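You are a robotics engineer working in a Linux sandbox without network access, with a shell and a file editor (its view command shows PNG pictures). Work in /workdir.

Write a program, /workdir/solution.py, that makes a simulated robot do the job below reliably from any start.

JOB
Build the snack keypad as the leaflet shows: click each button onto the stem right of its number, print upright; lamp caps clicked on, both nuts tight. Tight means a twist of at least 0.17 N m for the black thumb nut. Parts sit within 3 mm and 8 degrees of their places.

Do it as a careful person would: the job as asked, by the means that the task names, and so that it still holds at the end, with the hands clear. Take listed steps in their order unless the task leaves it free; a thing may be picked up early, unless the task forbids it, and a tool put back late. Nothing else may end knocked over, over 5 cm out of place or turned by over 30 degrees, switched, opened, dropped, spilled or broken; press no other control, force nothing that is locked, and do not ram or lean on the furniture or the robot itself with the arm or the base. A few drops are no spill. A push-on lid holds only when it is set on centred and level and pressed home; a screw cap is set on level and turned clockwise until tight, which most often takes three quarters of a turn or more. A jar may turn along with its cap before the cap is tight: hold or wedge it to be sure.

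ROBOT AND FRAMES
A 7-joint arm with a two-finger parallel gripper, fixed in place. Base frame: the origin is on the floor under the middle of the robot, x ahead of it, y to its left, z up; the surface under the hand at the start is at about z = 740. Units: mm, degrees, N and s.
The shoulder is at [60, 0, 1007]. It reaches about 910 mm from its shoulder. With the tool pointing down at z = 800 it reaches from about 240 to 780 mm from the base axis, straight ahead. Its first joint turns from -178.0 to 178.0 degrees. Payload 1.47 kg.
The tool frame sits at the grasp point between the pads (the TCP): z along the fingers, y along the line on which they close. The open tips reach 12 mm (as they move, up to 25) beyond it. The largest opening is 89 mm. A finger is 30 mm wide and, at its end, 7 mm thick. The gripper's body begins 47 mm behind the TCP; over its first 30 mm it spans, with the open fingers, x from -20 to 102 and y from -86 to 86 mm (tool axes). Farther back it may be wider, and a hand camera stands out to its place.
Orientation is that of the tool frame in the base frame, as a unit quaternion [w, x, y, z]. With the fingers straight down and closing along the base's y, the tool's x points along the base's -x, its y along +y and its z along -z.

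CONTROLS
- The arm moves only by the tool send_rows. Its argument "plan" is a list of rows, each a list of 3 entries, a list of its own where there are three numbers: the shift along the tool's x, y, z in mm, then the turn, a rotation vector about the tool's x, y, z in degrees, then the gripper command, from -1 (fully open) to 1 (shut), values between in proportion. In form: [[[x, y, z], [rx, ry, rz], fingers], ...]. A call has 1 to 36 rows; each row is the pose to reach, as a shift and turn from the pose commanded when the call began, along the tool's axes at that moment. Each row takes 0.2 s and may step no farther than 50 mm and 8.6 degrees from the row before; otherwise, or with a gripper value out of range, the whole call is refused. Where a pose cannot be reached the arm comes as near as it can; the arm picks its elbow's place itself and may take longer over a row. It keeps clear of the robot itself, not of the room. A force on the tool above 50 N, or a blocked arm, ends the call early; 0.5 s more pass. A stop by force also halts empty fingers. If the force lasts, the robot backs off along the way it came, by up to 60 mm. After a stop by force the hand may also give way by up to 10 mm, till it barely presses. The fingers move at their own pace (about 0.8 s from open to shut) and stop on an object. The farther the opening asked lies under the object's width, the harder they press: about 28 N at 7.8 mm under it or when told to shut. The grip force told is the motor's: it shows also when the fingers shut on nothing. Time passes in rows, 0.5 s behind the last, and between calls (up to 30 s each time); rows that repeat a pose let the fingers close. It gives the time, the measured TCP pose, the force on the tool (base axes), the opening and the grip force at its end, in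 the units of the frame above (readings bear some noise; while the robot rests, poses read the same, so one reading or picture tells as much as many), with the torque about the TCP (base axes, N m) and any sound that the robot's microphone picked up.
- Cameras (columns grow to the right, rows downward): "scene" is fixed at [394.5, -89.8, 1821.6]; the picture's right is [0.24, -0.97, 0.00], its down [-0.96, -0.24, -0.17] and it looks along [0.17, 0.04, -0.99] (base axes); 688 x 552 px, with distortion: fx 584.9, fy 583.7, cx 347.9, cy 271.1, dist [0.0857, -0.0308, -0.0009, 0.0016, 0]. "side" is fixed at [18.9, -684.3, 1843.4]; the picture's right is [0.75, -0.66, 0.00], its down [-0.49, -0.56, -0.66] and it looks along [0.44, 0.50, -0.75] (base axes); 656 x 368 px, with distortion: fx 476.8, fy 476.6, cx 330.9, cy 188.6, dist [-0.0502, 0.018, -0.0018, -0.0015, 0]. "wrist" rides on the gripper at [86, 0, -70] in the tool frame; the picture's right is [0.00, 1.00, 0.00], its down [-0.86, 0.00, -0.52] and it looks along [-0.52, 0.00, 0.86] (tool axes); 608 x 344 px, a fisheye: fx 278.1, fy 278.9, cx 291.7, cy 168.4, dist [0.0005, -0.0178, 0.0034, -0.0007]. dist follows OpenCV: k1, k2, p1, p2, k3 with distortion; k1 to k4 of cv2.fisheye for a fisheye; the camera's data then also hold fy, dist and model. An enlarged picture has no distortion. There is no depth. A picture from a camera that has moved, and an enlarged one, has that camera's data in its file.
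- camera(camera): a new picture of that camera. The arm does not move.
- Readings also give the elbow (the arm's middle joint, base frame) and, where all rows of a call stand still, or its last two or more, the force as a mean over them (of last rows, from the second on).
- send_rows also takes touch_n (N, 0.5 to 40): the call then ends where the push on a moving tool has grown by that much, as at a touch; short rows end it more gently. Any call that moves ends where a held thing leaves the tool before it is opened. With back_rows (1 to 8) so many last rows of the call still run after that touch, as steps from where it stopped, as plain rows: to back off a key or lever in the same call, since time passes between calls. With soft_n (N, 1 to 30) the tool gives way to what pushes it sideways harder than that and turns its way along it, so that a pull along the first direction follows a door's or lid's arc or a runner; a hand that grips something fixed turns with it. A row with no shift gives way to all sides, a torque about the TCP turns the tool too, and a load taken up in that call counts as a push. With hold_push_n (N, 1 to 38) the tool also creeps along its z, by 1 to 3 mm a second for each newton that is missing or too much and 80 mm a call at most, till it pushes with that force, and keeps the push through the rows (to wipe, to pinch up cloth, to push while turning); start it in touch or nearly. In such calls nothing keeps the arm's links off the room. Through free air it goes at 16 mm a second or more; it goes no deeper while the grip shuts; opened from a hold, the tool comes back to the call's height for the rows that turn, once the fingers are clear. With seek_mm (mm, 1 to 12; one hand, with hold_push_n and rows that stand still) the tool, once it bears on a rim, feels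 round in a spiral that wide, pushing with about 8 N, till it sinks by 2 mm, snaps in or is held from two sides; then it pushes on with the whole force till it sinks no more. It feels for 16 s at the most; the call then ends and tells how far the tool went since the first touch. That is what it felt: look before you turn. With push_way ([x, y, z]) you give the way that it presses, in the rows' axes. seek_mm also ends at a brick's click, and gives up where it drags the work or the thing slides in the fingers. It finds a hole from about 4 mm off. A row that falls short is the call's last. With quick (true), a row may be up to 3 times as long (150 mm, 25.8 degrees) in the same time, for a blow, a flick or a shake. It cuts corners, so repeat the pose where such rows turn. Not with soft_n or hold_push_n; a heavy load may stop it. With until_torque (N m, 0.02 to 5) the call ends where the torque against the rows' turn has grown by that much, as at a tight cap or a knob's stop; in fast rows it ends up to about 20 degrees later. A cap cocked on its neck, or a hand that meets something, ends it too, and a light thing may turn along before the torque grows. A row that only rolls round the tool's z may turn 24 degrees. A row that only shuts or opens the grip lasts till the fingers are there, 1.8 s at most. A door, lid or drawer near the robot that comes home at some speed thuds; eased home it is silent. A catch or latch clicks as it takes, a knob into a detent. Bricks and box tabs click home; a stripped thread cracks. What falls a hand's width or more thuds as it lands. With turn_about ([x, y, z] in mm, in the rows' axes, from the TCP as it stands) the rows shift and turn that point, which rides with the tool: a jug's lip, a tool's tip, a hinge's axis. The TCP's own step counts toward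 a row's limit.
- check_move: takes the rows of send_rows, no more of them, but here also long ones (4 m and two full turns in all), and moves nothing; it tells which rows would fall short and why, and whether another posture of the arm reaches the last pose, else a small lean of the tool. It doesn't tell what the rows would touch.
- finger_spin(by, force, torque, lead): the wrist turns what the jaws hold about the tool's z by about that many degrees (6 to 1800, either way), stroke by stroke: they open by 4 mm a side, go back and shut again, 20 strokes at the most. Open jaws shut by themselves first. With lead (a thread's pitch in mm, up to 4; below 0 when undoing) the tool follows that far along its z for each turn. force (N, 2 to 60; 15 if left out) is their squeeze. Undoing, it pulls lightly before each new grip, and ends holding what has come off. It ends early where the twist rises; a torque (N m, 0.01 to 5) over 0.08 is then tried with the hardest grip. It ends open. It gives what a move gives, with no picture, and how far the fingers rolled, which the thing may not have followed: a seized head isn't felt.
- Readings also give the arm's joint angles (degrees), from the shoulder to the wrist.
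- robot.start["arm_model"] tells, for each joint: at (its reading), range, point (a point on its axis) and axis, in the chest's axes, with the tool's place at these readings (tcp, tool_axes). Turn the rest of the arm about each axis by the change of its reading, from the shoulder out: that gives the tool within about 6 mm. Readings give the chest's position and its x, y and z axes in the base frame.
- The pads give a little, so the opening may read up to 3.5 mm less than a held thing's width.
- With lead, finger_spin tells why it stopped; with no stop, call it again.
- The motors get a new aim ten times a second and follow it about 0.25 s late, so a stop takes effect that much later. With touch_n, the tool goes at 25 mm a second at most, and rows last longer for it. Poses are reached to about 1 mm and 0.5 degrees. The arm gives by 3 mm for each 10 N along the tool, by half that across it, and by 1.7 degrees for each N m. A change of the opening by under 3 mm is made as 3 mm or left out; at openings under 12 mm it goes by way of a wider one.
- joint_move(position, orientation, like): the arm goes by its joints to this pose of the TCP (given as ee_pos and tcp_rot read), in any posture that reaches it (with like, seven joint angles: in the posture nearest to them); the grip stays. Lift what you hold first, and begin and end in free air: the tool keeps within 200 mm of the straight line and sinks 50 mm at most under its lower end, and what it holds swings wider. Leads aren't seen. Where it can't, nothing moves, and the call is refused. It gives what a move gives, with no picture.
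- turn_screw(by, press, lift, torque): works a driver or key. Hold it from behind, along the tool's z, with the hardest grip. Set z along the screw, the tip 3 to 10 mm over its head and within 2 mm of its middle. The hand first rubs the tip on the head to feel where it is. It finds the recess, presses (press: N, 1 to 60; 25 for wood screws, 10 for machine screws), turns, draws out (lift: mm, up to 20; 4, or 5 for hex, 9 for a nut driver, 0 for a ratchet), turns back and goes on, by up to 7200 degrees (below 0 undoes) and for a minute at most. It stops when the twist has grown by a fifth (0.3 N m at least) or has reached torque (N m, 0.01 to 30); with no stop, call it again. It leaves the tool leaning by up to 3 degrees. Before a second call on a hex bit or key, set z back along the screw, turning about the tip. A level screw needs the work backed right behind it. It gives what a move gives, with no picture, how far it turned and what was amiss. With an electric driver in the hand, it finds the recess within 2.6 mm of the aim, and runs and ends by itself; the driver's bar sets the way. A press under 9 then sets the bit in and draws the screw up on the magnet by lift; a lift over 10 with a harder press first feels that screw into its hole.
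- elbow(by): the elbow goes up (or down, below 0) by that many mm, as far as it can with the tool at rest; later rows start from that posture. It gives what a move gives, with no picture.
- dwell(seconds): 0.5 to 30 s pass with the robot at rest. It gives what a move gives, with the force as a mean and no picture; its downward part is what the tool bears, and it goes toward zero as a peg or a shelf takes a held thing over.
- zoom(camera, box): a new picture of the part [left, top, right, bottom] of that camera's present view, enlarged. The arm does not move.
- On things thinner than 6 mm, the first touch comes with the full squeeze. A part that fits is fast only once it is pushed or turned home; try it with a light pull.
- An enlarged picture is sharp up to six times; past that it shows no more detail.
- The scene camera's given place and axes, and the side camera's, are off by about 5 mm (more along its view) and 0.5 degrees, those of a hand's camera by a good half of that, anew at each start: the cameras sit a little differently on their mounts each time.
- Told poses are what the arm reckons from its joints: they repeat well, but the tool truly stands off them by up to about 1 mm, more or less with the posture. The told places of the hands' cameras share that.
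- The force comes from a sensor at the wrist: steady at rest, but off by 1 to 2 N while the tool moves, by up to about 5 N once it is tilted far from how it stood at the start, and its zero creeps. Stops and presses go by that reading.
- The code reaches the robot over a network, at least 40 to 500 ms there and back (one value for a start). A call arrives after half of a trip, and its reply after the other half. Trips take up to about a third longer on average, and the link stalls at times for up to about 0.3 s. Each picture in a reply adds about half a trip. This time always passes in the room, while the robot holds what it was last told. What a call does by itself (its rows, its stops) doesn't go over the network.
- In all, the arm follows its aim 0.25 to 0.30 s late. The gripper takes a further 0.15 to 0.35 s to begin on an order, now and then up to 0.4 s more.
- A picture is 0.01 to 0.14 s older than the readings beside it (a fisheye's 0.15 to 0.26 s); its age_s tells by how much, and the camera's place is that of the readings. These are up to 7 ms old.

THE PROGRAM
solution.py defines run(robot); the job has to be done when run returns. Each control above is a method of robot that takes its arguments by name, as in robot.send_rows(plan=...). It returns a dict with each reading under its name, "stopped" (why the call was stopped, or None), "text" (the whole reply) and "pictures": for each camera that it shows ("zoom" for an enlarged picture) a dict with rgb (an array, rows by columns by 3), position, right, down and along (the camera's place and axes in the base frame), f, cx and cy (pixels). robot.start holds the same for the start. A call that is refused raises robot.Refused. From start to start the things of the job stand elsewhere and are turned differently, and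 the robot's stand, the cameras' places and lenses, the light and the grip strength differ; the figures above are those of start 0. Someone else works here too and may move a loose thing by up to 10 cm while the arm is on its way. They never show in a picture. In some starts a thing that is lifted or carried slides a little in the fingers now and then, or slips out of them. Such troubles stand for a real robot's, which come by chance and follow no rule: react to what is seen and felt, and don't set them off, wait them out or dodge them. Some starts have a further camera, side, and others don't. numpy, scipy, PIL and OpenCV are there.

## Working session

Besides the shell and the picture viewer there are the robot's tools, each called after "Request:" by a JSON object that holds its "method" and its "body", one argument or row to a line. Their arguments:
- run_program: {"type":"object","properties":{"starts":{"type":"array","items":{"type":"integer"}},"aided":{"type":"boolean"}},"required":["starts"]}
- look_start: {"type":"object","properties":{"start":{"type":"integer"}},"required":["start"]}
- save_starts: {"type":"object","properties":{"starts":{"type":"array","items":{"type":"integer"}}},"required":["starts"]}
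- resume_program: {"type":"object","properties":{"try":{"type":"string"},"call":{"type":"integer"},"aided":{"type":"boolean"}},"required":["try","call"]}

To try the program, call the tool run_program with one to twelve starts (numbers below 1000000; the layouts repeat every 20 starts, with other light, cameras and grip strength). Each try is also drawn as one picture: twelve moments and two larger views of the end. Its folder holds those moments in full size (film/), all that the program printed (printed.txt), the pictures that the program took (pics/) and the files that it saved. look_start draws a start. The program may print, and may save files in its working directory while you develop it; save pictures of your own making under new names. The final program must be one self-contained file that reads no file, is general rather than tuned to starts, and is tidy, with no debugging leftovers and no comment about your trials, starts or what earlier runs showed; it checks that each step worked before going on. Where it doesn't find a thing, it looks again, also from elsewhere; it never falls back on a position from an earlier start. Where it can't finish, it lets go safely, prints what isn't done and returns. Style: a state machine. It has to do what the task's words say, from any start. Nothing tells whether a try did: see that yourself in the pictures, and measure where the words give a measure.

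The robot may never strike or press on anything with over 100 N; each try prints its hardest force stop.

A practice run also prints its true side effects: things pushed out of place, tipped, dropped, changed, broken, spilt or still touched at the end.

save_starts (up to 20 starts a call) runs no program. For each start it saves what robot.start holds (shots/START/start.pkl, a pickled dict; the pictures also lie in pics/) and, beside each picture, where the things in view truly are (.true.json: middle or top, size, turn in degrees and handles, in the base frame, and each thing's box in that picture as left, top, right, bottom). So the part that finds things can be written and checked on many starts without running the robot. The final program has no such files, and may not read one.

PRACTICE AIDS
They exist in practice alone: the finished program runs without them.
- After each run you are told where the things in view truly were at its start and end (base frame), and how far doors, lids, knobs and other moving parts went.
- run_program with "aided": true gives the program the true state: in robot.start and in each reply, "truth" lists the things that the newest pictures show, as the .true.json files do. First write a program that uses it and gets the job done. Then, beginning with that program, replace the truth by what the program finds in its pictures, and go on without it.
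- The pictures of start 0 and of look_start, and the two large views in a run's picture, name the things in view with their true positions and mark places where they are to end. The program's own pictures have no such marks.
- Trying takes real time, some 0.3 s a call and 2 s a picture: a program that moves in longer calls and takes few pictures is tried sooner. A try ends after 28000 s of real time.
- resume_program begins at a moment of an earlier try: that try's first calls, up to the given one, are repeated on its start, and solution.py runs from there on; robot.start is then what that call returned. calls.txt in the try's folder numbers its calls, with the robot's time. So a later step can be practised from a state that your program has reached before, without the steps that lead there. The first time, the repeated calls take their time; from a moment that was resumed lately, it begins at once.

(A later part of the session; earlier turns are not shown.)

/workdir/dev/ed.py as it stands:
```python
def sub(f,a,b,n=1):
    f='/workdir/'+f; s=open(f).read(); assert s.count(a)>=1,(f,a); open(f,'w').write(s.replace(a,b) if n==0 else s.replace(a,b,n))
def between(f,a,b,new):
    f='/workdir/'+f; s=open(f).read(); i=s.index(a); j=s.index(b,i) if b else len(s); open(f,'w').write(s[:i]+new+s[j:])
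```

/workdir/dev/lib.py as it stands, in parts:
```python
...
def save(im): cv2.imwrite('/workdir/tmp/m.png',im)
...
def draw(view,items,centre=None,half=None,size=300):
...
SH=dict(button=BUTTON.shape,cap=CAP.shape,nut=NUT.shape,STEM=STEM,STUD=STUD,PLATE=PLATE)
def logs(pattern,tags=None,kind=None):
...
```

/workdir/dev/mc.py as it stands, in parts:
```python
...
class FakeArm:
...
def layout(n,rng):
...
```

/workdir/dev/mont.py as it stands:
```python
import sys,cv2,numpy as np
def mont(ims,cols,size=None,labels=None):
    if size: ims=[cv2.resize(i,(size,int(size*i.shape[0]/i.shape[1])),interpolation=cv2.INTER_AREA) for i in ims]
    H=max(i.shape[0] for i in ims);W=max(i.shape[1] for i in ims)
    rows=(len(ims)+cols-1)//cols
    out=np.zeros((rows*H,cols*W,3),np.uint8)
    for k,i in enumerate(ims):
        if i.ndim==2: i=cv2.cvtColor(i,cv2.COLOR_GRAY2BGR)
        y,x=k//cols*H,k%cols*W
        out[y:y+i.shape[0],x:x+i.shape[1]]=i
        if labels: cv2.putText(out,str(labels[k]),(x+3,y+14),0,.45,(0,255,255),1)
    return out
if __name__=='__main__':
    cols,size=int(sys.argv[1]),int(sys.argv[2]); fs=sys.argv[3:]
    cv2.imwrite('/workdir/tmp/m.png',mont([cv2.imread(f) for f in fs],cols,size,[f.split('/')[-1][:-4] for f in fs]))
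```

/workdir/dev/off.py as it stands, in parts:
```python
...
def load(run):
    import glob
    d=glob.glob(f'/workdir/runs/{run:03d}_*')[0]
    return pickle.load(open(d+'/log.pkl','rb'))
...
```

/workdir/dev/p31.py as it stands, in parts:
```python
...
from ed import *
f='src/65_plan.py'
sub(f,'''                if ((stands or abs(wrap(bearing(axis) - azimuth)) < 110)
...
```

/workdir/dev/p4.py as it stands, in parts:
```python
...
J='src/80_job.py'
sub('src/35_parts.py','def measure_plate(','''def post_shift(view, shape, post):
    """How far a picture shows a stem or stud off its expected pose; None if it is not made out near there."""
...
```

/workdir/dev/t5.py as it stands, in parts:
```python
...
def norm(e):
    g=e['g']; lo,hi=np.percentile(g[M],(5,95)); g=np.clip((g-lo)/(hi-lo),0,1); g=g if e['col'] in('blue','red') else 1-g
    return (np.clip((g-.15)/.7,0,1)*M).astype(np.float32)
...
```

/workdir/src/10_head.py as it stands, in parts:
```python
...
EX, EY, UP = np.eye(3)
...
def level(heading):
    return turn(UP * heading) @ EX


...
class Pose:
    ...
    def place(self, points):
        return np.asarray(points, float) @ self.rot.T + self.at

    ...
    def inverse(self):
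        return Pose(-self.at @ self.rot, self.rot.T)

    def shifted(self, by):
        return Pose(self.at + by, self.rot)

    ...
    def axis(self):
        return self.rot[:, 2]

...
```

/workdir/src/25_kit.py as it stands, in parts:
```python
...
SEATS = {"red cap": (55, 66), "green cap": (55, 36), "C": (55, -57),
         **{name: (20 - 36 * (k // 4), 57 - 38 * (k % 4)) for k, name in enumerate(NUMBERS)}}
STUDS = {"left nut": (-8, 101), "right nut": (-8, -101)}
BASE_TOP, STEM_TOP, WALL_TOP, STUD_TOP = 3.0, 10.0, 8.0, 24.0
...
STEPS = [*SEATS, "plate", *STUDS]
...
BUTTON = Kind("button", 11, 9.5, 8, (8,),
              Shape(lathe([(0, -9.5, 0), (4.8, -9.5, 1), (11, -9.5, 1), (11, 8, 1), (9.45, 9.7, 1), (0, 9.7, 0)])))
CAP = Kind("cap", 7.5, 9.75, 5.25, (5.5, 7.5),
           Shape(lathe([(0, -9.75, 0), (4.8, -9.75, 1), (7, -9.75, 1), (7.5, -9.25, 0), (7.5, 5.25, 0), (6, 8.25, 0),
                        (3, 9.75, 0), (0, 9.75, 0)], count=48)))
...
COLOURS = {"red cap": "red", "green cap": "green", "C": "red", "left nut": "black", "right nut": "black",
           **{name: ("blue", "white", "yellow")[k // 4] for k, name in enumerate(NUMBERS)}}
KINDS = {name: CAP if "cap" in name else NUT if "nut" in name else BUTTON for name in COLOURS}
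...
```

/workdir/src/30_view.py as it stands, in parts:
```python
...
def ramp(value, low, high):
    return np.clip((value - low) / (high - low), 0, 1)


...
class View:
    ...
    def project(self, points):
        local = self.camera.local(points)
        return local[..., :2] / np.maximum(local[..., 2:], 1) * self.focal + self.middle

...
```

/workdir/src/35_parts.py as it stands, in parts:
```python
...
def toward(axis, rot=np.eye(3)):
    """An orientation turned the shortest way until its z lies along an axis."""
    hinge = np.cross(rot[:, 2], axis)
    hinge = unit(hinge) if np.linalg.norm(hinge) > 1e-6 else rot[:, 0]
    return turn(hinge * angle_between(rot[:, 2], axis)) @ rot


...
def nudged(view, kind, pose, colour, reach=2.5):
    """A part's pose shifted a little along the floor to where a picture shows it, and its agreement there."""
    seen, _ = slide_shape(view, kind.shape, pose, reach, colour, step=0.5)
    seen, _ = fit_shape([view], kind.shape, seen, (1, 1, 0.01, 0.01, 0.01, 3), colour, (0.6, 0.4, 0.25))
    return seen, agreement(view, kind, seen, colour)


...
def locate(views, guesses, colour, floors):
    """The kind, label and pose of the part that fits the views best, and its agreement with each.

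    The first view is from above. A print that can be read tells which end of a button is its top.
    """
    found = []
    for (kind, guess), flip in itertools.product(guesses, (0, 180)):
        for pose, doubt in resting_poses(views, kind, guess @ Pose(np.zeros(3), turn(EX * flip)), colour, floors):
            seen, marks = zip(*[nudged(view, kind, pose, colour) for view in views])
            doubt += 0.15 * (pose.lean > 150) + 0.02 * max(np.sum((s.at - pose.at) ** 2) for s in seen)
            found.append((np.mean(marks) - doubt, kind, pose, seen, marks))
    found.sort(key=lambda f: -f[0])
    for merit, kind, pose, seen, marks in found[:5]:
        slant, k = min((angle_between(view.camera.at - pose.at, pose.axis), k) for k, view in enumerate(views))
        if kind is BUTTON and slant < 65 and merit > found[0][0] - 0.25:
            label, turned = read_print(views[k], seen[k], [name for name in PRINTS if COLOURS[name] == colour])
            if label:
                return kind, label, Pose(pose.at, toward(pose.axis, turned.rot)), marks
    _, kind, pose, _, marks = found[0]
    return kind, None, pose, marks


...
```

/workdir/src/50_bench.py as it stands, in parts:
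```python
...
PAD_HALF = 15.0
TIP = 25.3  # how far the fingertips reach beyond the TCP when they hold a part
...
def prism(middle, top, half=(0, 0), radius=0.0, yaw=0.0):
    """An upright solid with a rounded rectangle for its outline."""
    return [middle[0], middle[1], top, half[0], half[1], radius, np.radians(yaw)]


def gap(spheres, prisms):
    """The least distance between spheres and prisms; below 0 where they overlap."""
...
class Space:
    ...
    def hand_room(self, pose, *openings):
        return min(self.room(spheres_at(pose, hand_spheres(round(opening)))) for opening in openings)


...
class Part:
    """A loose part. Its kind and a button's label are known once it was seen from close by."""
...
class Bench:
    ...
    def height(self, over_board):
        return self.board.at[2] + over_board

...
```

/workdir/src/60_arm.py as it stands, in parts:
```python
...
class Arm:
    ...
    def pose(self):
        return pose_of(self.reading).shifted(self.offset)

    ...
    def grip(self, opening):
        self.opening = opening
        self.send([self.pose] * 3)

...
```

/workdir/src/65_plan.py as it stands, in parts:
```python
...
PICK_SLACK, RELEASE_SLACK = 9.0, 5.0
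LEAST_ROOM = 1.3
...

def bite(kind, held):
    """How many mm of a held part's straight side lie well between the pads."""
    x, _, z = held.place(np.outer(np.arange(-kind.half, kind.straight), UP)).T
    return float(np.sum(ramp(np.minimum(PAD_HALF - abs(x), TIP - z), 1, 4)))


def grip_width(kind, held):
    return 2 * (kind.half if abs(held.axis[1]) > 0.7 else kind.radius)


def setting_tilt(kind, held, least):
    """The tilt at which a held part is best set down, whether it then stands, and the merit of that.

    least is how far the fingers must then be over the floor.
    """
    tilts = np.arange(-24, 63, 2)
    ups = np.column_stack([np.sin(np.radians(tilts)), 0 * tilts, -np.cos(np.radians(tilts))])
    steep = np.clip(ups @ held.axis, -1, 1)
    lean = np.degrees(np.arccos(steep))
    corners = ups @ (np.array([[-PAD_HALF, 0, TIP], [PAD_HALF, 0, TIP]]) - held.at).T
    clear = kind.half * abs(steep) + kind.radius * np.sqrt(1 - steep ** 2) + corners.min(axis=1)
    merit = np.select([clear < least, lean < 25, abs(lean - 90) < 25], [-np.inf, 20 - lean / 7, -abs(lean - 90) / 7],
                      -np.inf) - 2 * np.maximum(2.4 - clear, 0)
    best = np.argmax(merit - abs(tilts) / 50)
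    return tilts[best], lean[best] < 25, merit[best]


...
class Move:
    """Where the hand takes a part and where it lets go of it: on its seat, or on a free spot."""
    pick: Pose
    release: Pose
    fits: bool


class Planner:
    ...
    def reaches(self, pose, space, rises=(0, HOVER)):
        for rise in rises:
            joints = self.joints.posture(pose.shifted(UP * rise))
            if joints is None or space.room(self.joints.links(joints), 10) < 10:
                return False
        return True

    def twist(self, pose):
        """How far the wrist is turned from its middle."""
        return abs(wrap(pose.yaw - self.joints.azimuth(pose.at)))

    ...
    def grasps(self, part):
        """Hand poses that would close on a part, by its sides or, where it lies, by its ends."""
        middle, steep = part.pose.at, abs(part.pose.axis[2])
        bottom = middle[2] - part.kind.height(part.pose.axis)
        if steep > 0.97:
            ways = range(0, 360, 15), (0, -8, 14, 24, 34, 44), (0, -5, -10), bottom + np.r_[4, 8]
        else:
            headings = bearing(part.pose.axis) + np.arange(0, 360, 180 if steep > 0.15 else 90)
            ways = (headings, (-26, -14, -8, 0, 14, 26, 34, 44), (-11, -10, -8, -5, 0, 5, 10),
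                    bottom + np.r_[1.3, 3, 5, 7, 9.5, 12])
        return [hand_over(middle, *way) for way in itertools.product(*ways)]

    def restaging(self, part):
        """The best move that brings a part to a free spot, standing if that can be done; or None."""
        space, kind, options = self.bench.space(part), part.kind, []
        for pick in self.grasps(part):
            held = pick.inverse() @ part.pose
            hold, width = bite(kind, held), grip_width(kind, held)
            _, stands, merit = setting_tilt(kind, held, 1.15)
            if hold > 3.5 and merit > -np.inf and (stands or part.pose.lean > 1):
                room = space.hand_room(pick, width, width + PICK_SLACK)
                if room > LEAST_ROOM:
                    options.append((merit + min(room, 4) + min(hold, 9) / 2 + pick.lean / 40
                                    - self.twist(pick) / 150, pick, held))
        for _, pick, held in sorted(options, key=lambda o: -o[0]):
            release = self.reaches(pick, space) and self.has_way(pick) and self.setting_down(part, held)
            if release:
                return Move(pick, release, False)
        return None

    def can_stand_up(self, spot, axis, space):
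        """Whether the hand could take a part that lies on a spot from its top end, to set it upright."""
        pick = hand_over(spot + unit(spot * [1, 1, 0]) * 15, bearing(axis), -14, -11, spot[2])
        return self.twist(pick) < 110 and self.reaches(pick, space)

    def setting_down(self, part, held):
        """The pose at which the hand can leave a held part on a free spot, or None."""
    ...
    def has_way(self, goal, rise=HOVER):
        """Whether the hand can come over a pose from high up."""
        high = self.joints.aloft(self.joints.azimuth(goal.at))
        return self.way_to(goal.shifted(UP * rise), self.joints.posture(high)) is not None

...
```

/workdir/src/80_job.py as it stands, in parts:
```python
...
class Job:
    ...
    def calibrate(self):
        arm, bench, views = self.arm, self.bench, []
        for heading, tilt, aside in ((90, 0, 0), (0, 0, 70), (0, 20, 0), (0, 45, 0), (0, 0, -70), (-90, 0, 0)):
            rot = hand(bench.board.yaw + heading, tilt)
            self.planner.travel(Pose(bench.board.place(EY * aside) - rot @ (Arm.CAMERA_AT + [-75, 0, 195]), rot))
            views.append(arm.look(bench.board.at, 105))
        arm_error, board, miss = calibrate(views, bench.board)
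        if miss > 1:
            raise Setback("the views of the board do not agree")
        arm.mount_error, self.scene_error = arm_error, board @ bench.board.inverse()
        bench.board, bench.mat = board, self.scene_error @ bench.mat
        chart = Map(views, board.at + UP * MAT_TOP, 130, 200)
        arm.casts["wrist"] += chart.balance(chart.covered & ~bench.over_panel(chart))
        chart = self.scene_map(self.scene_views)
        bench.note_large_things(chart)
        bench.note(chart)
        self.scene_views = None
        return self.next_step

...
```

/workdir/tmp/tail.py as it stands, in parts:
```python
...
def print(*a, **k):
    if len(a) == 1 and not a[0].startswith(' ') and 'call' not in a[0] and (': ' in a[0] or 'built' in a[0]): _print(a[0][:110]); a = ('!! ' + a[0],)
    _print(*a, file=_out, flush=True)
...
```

```bash
cd /workdir && sed -i 's/        if miss > 1:/        if miss > 2.5:/' src/80_job.py; grep -A42 '^!! left nut: DROP' runs/026_start252/dbg.txt | cut -c1-210; grep -A30 '^!! green cap: DROP' runs/026_start240/dbg.txt | cut -c1-150 | grep -v "^examine"; cat > dev/t36.py <<'EOF'
from lib import *
ims=[]
for run in '240 242 245 248 254 259'.split():
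    E=logs('026_start'+run,['locate'])
    if run in ('240','242'):
        at={'240':(685,56,781),'242':(572,40,781)}[run]
        v=min((v for e in E for v in e['views']),key=lambda v:np.linalg.norm(v.project(np.array(at,float))-np.array(v.rgb.shape[1::-1])/2)); ims.append(draw(v,[],size=360))
    else:
        e=[e for e in E if e['pose'].at[2]>770][-1]; print(run,e['kind'],e['pose'].at,e['pose'].lean,e['match']); ims.append(draw(e['views'][0],[(SH[e['kind']],e['pose'])],size=360))
e=logs('026_start252',['hold'])[-1]; ims.append(draw(e['views'][0],[],size=360))
e=logs('026_start252',['locate'])[-1]; ims.append(draw(e['views'][0],[],size=360))
save(mont(ims,4))
EOF
cd dev; python3 t36.py
```

```text
!! left nut: DROP at [-1. 87. 90.]
recover [['left nut']] call 839 t=1516
search [['left nut']] call 841 t=1520
   parts [('black', 454, 284)] plate [610.1 -69.2 784.1] lean0.3 yaw-0 ax171 clutter [[619.0, -622.0, 810.0, 59.0, 107.0, 5.0, 2.0], [656.0, 485.0, 810.0, 38.0, 82.0, 5.0, -2.0], [637.0, -747.0, 810.0, 12.0, 16
examine [['left nut']] call 847 t=1524
   locate black nut None [452.1 284.5 752.1] lean90.0 yaw-2 ax-178 [0.9  0.84 0.9 ]
   fit note_mat_edge mat [ 0.74 -0.    0.  ] [ 0.  0. -0.] score 0.68 None
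plan [['left nut']] call 857 t=1545
   move black restage [436.4 284.  769.7] lean166.0 yaw-178 ax2 -> [523.9 144.9 779. ] lean118.0 yaw-84 ax-84 cpu 0.8
pick [['left nut']] call 857 t=1545
   seen [-0.14 -0.23 -0.  ] m 0.83
   held [-11.4   0.   20.1] lean104.0 yaw180 ax-0 w 23.5 q [  40.    9.   -2.  138.  -20.   23. -126.]
set_down [['left nut']] call 865 t=1563
     867 joint_move REFUSED it found no way there; nothing moved [524. 143. 884.] [ 54.  35. -17.  98. -40.  88. 137.] [  39.8    5.1   -1.1  136.9  -17.7   27.9 -128.3]
     876 send_rows {'touch_n': 1.5} [524.3, 143.4, 778.2] F [-0.6, 0.1, 0.5] T [-0.02, -0.08, 0.04] w 23.5 stopped in row 4: the force on the tool changed by as much as was asked; the commanded pos  
examine [['left nut']] call 878 t=1598
   locate black nut None [525.  134.1 756.9] lean0.0 yaw-0 ax98 [0.87 0.83]
plan [['left nut']] call 888 t=1613
   move black fits [525.  134.1 777.6] lean180.0 yaw18 ax-82 -> [602.4  31.7 812.1] lean180.0 yaw6 ax121 cpu 0.3
pick [['left nut']] call 888 t=1613
   seen [-0.8   0.28  0.  ] m 0.75
   held [ 0.4  0.  21. ] lean179.9 yaw18 ax-81 w 23.5 q [ 15.  14.   1. 125.  -0.  41.  -2.]
align [['left nut']] call 896 t=1628
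   hold OK [-0.03  0.53  0.  ] tip 0.2 m 0.73 dyaw -0.1
   post [-0.07  0.15  0.  ] m 0.73
   release [602.   31.2 812.4] lean179.9 yaw6 ax87 offset [0.11 0.93 0.07]
screw [['left nut']] call 899 t=1631
     900 send_rows {'touch_n': 4} [602.3, 30.1, 835.3] F [-0.7, 0.2, 0.0] T [-0.03, -0.12, -0.03] w 23.5   
     901 send_rows {'touch_n': 4} [601.4, 30.6, 831.2] F [-0.5, 0.2, 1.0] T [-0.08, -0.1, -0.02] w 23.5   
     902 send_rows {'touch_n': 4} [601.5, 30.7, 831.2] F [-0.6, 0.3, 0.5] T [-0.02, -0.08, -0.04] w 23.5 stopped in row 2: the force on the tool changed by as much as was asked; the commanded pos  
!! left nut: it met something on the way down
recover [['left nut']] call 902 t=1636
refind_board [['left nut']] call 903 t=1639
   fit refind_board mat [-0.58  0.33  0.  ] [-0.    0.   -0.03] score 0.80 None
align [['left nut']] call 912 t=1650
   hold OK [-0.07  0.15  0.  ] tip 0.2 m 0.73 dyaw -0.1
   post [ 0.12  0.09 -0.  ] m 0.74
   release [602.2  31.2 812.4] lean179.9 yaw6 ax87 offset [0.24 0.78 0.09]
screw [['left nut']] call 915 t=1654
     916 send_rows {'touch_n': 4} [601.8, 30.2, 834.7] F [-0.3, 0.2, -0.2] T [-0.05, -0.04, -0.03] w 23.5   
     917 send_rows {'touch_n': 4} [602.2, 30.2, 831.1] F [-0.3, 0.2, 0.6] T [-0.05, -0.07, -0.03] w 23.5   
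     918 send_rows {'touch_n': 4} [601.8, 30.3, 831.1] F [-1.1, 0.2, 1.1] T [-0.03, -0.07, -0.05] w 23.5 stopped in row 2: the force on the tool changed by as much as was asked; the commanded pos  
!! left nut: it met something on the way down
!! green cap: DROP at [25. 76. 86.]
recover [['green cap']] call 156 t=237
search [['green cap']] call 158 t=241
   parts [('yellow', 689, -172), ('yellow', 781, -280), ('yellow', 566, -167), ('red', 584, 122), ('yellow', 629, -249), ('blue', 693, -390), ('blue',
search [['green cap']] call 164 t=245
   parts [('yellow', 690, -172), ('yellow', 781, -280), ('yellow', 566, -167), ('red', 584, 122), ('yellow', 629, -249), ('blue', 693, -390), ('blue',
search [['green cap']] call 170 t=253
   parts [('yellow', 690, -171), ('yellow', 780, -278), ('yellow', 557, -165), ('red', 584, 122), ('yellow', 629, -248), ('blue', 692, -396), ('blue',
   locate green cap None [645.5 -75.6 749.9] lean0.0 yaw-1 ax-152 [0.36 0.15 0.16]
   locate green cap None [698.  -77.6 771.8] lean78.3 yaw116 ax-10 [0.24 0.19 0.16]
   locate green cap None [599.5 -53.1 779.7] lean90.0 yaw-81 ax9 [0.3  0.18 0.19]
   locate green cap None [596.2  13.6 747.7] lean90.0 yaw-1 ax89 [0.33 0.13 0.26]
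   locate green cap None [600.2  51.3 779.7] lean90.0 yaw84 ax-6 [0.33 0.14 0.2 ]
   locate green cap None [597.9  79.6 779.7] lean90.0 yaw-1 ax-91 [0.42 0.4  0.34]
   locate green cap None [677.2 -16.7 779.7] lean90.0 yaw-1 ax89 [0.31 0.28]
   locate green cap None [608.5 -93.2 779.7] lean90.0 yaw0 ax90 [0.27 0.22 0.34]
search [['green cap']] call 287 t=425
   parts [('yellow', 690, -172), ('yellow', 781, -280), ('yellow', 566, -167), ('red', 584, 122), ('yellow', 629, -249), ('blue', 693, -390), ('blue',
search [['green cap']] call 293 t=430
   parts [('yellow', 690, -172), ('yellow', 781, -280), ('yellow', 566, -167), ('red', 584, 122), ('yellow', 629, -249), ('blue', 693, -390), ('blue',
   locate green cap None [720.6  21.2 779.7] lean90.0 yaw158 ax6 [0.36 0.22 0.25]
245 button [611.07 -61.05 781.81] 0.0 (0.784014780233987, 0.6155798460948145)
248 button [651.02   5.05 783.41] 90.00001435903188 (0.912093236366069, 0.8781185491514337, 0.8510388886709356)
254 cap [546.99  72.78 780.19] 89.9999832143686 (0.6687533507104263, 0.8182812397789243, 0.7005585175747444)
259 cap [693.9   92.49 780.26] 90.0000094213263 (0.7755166322044947, 0.9464827620378709, 0.7715621461407213)
```

View /workdir/tmp/m.png

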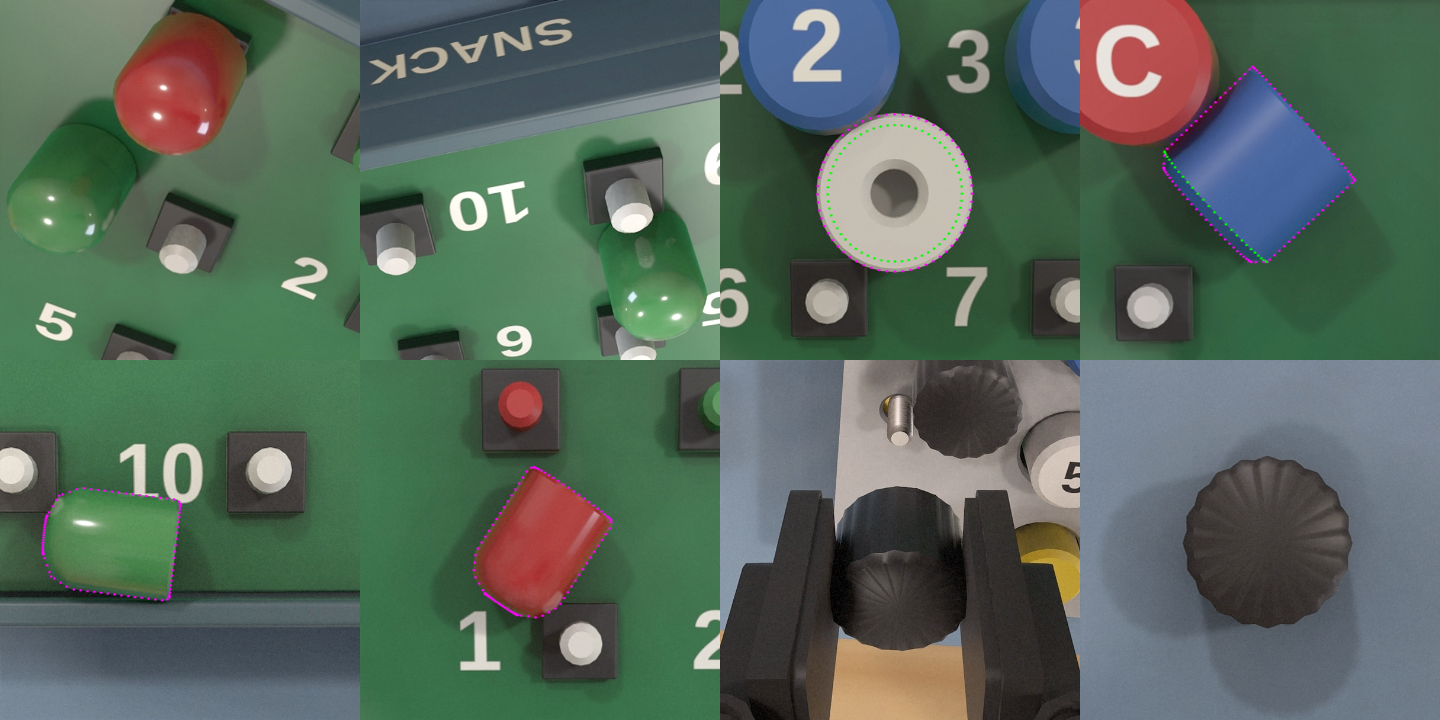

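```bash
cd /workdir && cat > dev/t37.py <<'EOF'
"""Random parts dropped on the board, or by the mat's edge: is there a grasp?"""
import sys; sys.path.insert(0,'dev')
from mc import *
def surface(kind,pose):
    a=np.radians(np.arange(0,360,20)); pts=[]
    for z in np.linspace(-kind.half,kind.half,6):
        r=kind.radius-max(0,z-kind.straight)
        for rr in ((r,r/2) if abs(z)>kind.half-.1 else (r,)): pts+=[(rr*np.cos(t),rr*np.sin(t),z) for t in a]
    return np.column_stack([pose.place(pts),np.zeros(len(pts))])
def solids(b):
    T=[]
    ob=lambda x,y,top,half=(0,0),r=0: prism(b.board.place((x,y,0)),b.height(top),half,r)
    for s in (-1,1): T+=[ob(s*73,0,WALL_TOP,(2,115)),ob(0,s*113,WALL_TOP,(75,2))]
    for n,(x,y) in SEATS.items():
        T+=[ob(x,y,21.7,r=KINDS[n].radius)] if n in b.fitted else [ob(x,y,3,(6,6)),ob(x,y,10,r=3.2)]
    return T+[ob(x,y,24,r=4) for x,y in STUDS.values()]
def case(seed):
    rng=np.random.default_rng(seed); b,_=layout(seed%20,rng); k=rng.integers(0,15); b.fitted=STEPS[:k]; name=STEPS[k]; kind=KINDS[name]; T=solids(b)
    edge=seed%4==3
    if edge: kind=CAP if rng.random()<.7 else BUTTON; T=[prism(b.mat.at,748,b.mat_half)]
    while True:
        u=rng.random(); ax=level(rng.uniform(0,360)) if u<.65 or edge else UP if u<.9 else -UP
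        xy=np.array(SEATS[name])+level(rng.uniform(0,360))[:2]*rng.uniform(5,70)
        if abs(xy[0])>68 or abs(xy[1])>105: continue
        p=Pose(b.board.place((*xy,kind.height(ax)+.01)),toward(ax))
        if edge: p.at=np.array([b.mat.at[0]-160-rng.uniform(7,22),rng.uniform(-300,300),740+kind.radius])
        if gap(surface(kind,p),T)>0: break
    if abs(ax[2])<.1 and rng.random()<.6 and not edge:
        for _ in range(80):
            q=p.shifted(np.cross(ax,UP)*.5)
            if gap(surface(kind,q),T)<0: break
            p=q
    part=Part(COLOURS[name],p,kind,None); b.parts=[part]; return b,part,('edge ' if edge else 'board ')+kind.name+(' lying' if abs(ax[2])<.1 else ' up' if ax[2]>0 else ' down')
if __name__=='__main__':
    C=collections.defaultdict(list); arm=FakeArm(); t=time.time(); bad=[]
    for seed in range(int(sys.argv[1]),int(sys.argv[2])):
        b,part,tag=case(seed); pl=Planner(arm,b)
        r=0 if pl.restaging(part) else 1 if 'bold' in Planner.restaging.__code__.co_varnames and pl.restaging(part,True) else 2
        C[tag].append(r)
        if r==2: bad.append(seed)
    for k in sorted(C): print(k,np.bincount(C[k],minlength=3))
    print(bad,round(time.time()-t),'s')
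EOF
python3 dev/t37.py 0 100 > tmp/a.txt & python3 dev/t37.py 100 200; wait; cat tmp/a.txt
cat > dev/t38.py <<'EOF'
from lib import *
for e in [e for e in logs('026_start245',['locate']) if e['pose'].at[2]>770 and e['colour']=='white'][:2]:
    for ax in (UP,-UP):
        p=Pose(e['pose'].at,toward(ax)); print(ax,[round(nudged(v,BUTTON,p,'white')[1],2) for v in e['views']], e['label'], e['pose'].lean, [(k,round(Pose(*p).lean)) for k,p in e['guesses']])
EOF
cd dev; python3 t38.py
```

```text
board button down [6 0 3]
board button lying [22  0 21]
board button up [11  0  1]
board cap down [4 0 0]
board cap lying [2 0 2]
board cap up [1 0 2]
edge button lying [6 0 0]
edge cap lying [15  0  4]
[102, 103, 105, 110, 113, 116, 117, 121, 126, 129, 132, 133, 134, 140, 144, 145, 147, 148, 149, 153, 154, 162, 164, 165, 166, 170, 173, 174, 176, 180, 183, 186, 199] 59 s
board button down [1 0 3]
board button lying [22  0 24]
board button up [10  0  3]
board cap down [3 0 0]
board cap lying [3 0 4]
board cap up [2 0 0]
edge button lying [10  0  0]
edge cap lying [10  0  5]
[0, 1, 2, 9, 13, 22, 25, 26, 28, 29, 31, 32, 40, 42, 43, 45, 49, 52, 53, 54, 56, 60, 62, 68, 74, 75, 76, 77, 79, 80, 83, 84, 85, 86, 88, 89, 90, 94, 96] 57 s
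[0. 0. 1.] [0.8, 0.61] None 3.818191820832846e-06 [('button', 0), ('button', 24), ('button', 90), ('button', 90)]
[-0. -0. -1.] [0.97, 0.63] None 3.818191820832846e-06 [('button', 0), ('button', 24), ('button', 90), ('button', 90)]
[0. 0. 1.] [0.24, 0.18, 0.19] None 89.9999727625242 [('button', 90), ('button', 90), ('button', 0), ('button', 90)]
[-0. -0. -1.] [0.16, 0.17, 0.21] None 89.9999727625242 [('button', 90), ('button', 90), ('button', 0), ('button', 90)]
```

```bash
cd /workdir && cat > dev/p33.py <<'EOF'
import sys; sys.path.insert(0,'dev')
from ed import *
f='src/65_plan.py'
between(f,'def bite(kind, held):','def grip_width','''def bite(kind, held, reach=0.0):
    """How many mm of a held part's straight side, or of its top face, lie well between pads that reach so much farther."""
    if abs(held.axis[1]) > 0.7:
        face = kind.radius - kind.half + kind.straight
        x, _, z = (held.at + np.outer(np.arange(-face, face + 1), UP)).T
    else:
        x, _, z = held.place(np.outer(np.arange(-kind.half, kind.straight), UP)).T
    return float(np.sum(ramp(np.minimum(PAD_HALF - abs(x), TIP + reach - z), 1, 4)))


''')
sub(f,'''    merit = np.select([clear < least, lean < 25, abs(lean - 90) < 25], [-np.inf, 20 - lean / 7, -abs(lean - 90) / 7],
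                      -np.inf) - 2 * np.maximum(2.4 - clear, 0)
''','''    merit = np.select([clear < least, lean < 25, abs(lean - 90) < 25, lean > 170],
                      [-np.inf, 20 - lean / 7, -abs(lean - 90) / 7, -20], -np.inf) - 2 * np.maximum(2.4 - clear, 0)
''')
sub(f,"(0, -5, -10), bottom + np.r_[4, 8]","(0, -5, -10), bottom + np.r_[4, 8, 12]")
sub(f,"bottom + np.r_[1.3, 3, 5, 7, 9.5, 12])","bottom + np.r_[1.3, 3, 5, 7, 9.5, 11.5])")
between(f,'    def restaging(self, part):','    def can_stand_up','''    def restaging(self, part, bold=False):
        """The best move that brings a part to a free spot, standing if that can be done; or None.

        A bold move makes do with less room and a shallower grip.
        """
        space, kind, options = self.bench.space(part), part.kind, []
        slack, least_room, reach = (RELEASE_SLACK, 0.4, 4) if bold else (PICK_SLACK, LEAST_ROOM, 0)
        for pick in self.grasps(part):
            held = pick.inverse() @ part.pose
            hold, width = bite(kind, held, reach), grip_width(kind, held)
            _, stands, merit = setting_tilt(kind, held, 1.15)
            if hold > 3.5 and merit > -np.inf and (stands or part.pose.lean > 1):
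                room = space.hand_room(pick, width, width + slack)
                if room > least_room:
                    options.append((merit * (not bold) + min(room, 4) + min(bite(kind, held), 9) / 2 + pick.lean / 40
                                    - self.twist(pick) / 150, pick, held))
        for _, pick, held in sorted(options, key=lambda o: -o[0]):
            release = self.reaches(pick, space) and self.has_way(pick) and self.setting_down(part, held)
            if release:
                return Move(pick, release, False, slack)
        return None

''')
sub(f,"    fits: bool\n","    fits: bool\n    slack: float = PICK_SLACK  # how much wider than the part the fingers come down\n")
sub('src/35_parts.py',"doubt += 0.15 * (pose.lean > 150) + 0.02 * max(np.sum((s.at - pose.at) ** 2) for s in seen)",
"doubt += 0.15 * (pose.lean > 150 and kind is not BUTTON)\n            doubt += 0.02 * max(np.sum((s.at - pose.at) ** 2) for s in seen)")
EOF
python3 dev/p33.py; python3 dev/t37.py 0 100 > tmp/a.txt & python3 dev/t37.py 100 200; wait; cat tmp/a.txt
```

```text
board button down [7 1 1]
board button lying [30 10  3]
board button up [11  1  0]
board cap down [4 0 0]
board cap lying [2 2 0]
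board cap up [1 2 0]
edge button lying [6 0 0]
edge cap lying [15  4  0]
[140, 144, 165, 173] 96 s
board button down [3 0 1]
board button lying [31 11  4]
board button up [10  3  0]
board cap down [3 0 0]
board cap lying [3 4 0]
board cap up [2 0 0]
edge button lying [10  0  0]
edge cap lying [10  5  0]
[0, 22, 32, 76, 80] 95 s
```

```bash
cd /workdir && ls runs/026_start240/pics | wc -l; ls runs/026_start240/pics | sed -n '200,206p'; cat > dev/t39.py <<'EOF'
from lib import *
import os
def pics(run,lo=0):
    for f in sorted(glob.glob(f'/workdir/runs/{run}/pics/*zoom*.json')):
        n=int(os.path.basename(f).split('_')[0])
        if n<lo or 'true' in f: continue
        d=json.load(open(f)); p=f[:-5]+'.png'
        if not os.path.exists(p): continue
        yield n,d,p
if __name__=='__main__':
    for n,d,p in list(pics('026_start240',160))[:3]: print(n,d,p)
EOF
cd dev; python3 t39.py
```

```text
570
324_zoom.png
327_zoom.json
327_zoom.png
330_zoom.json
330_zoom.png
331_zoom.json
331_zoom.png
168 {'position': [573.7, 200.5, 934.9], 'right': [0.2574, -0.9663, -0.0017], 'down': [-0.9479, -0.2529, 0.1938], 'along': [-0.1876, -0.0483, -0.981], 'f': 450.1, 'cx': 296.7, 'cy': 364.0, 'age_s': 0.203} /workdir/runs/026_start240/pics/168_zoom.png
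169 {'position': [573.7, 200.5, 934.9], 'right': [0.2574, -0.9662, -0.0017], 'down': [-0.9478, -0.2529, 0.1939], 'along': [-0.1877, -0.0483, -0.981], 'f': 1963.1, 'cx': 337.7, 'cy': 696.2, 'age_s': 0.195} /workdir/runs/026_start240/pics/169_zoom.png
172 {'position': [673.4, 245.1, 876.9], 'right': [0.2548, -0.967, 0.0064], 'down': [-0.6086, -0.1553, 0.7781], 'along': [-0.7514, -0.2022, -0.6281], 'f': 1788.9, 'cx': 143.7, 'cy': 584.7, 'age_s': 0.205} /workdir/runs/026_start240/pics/172_zoom.png
```

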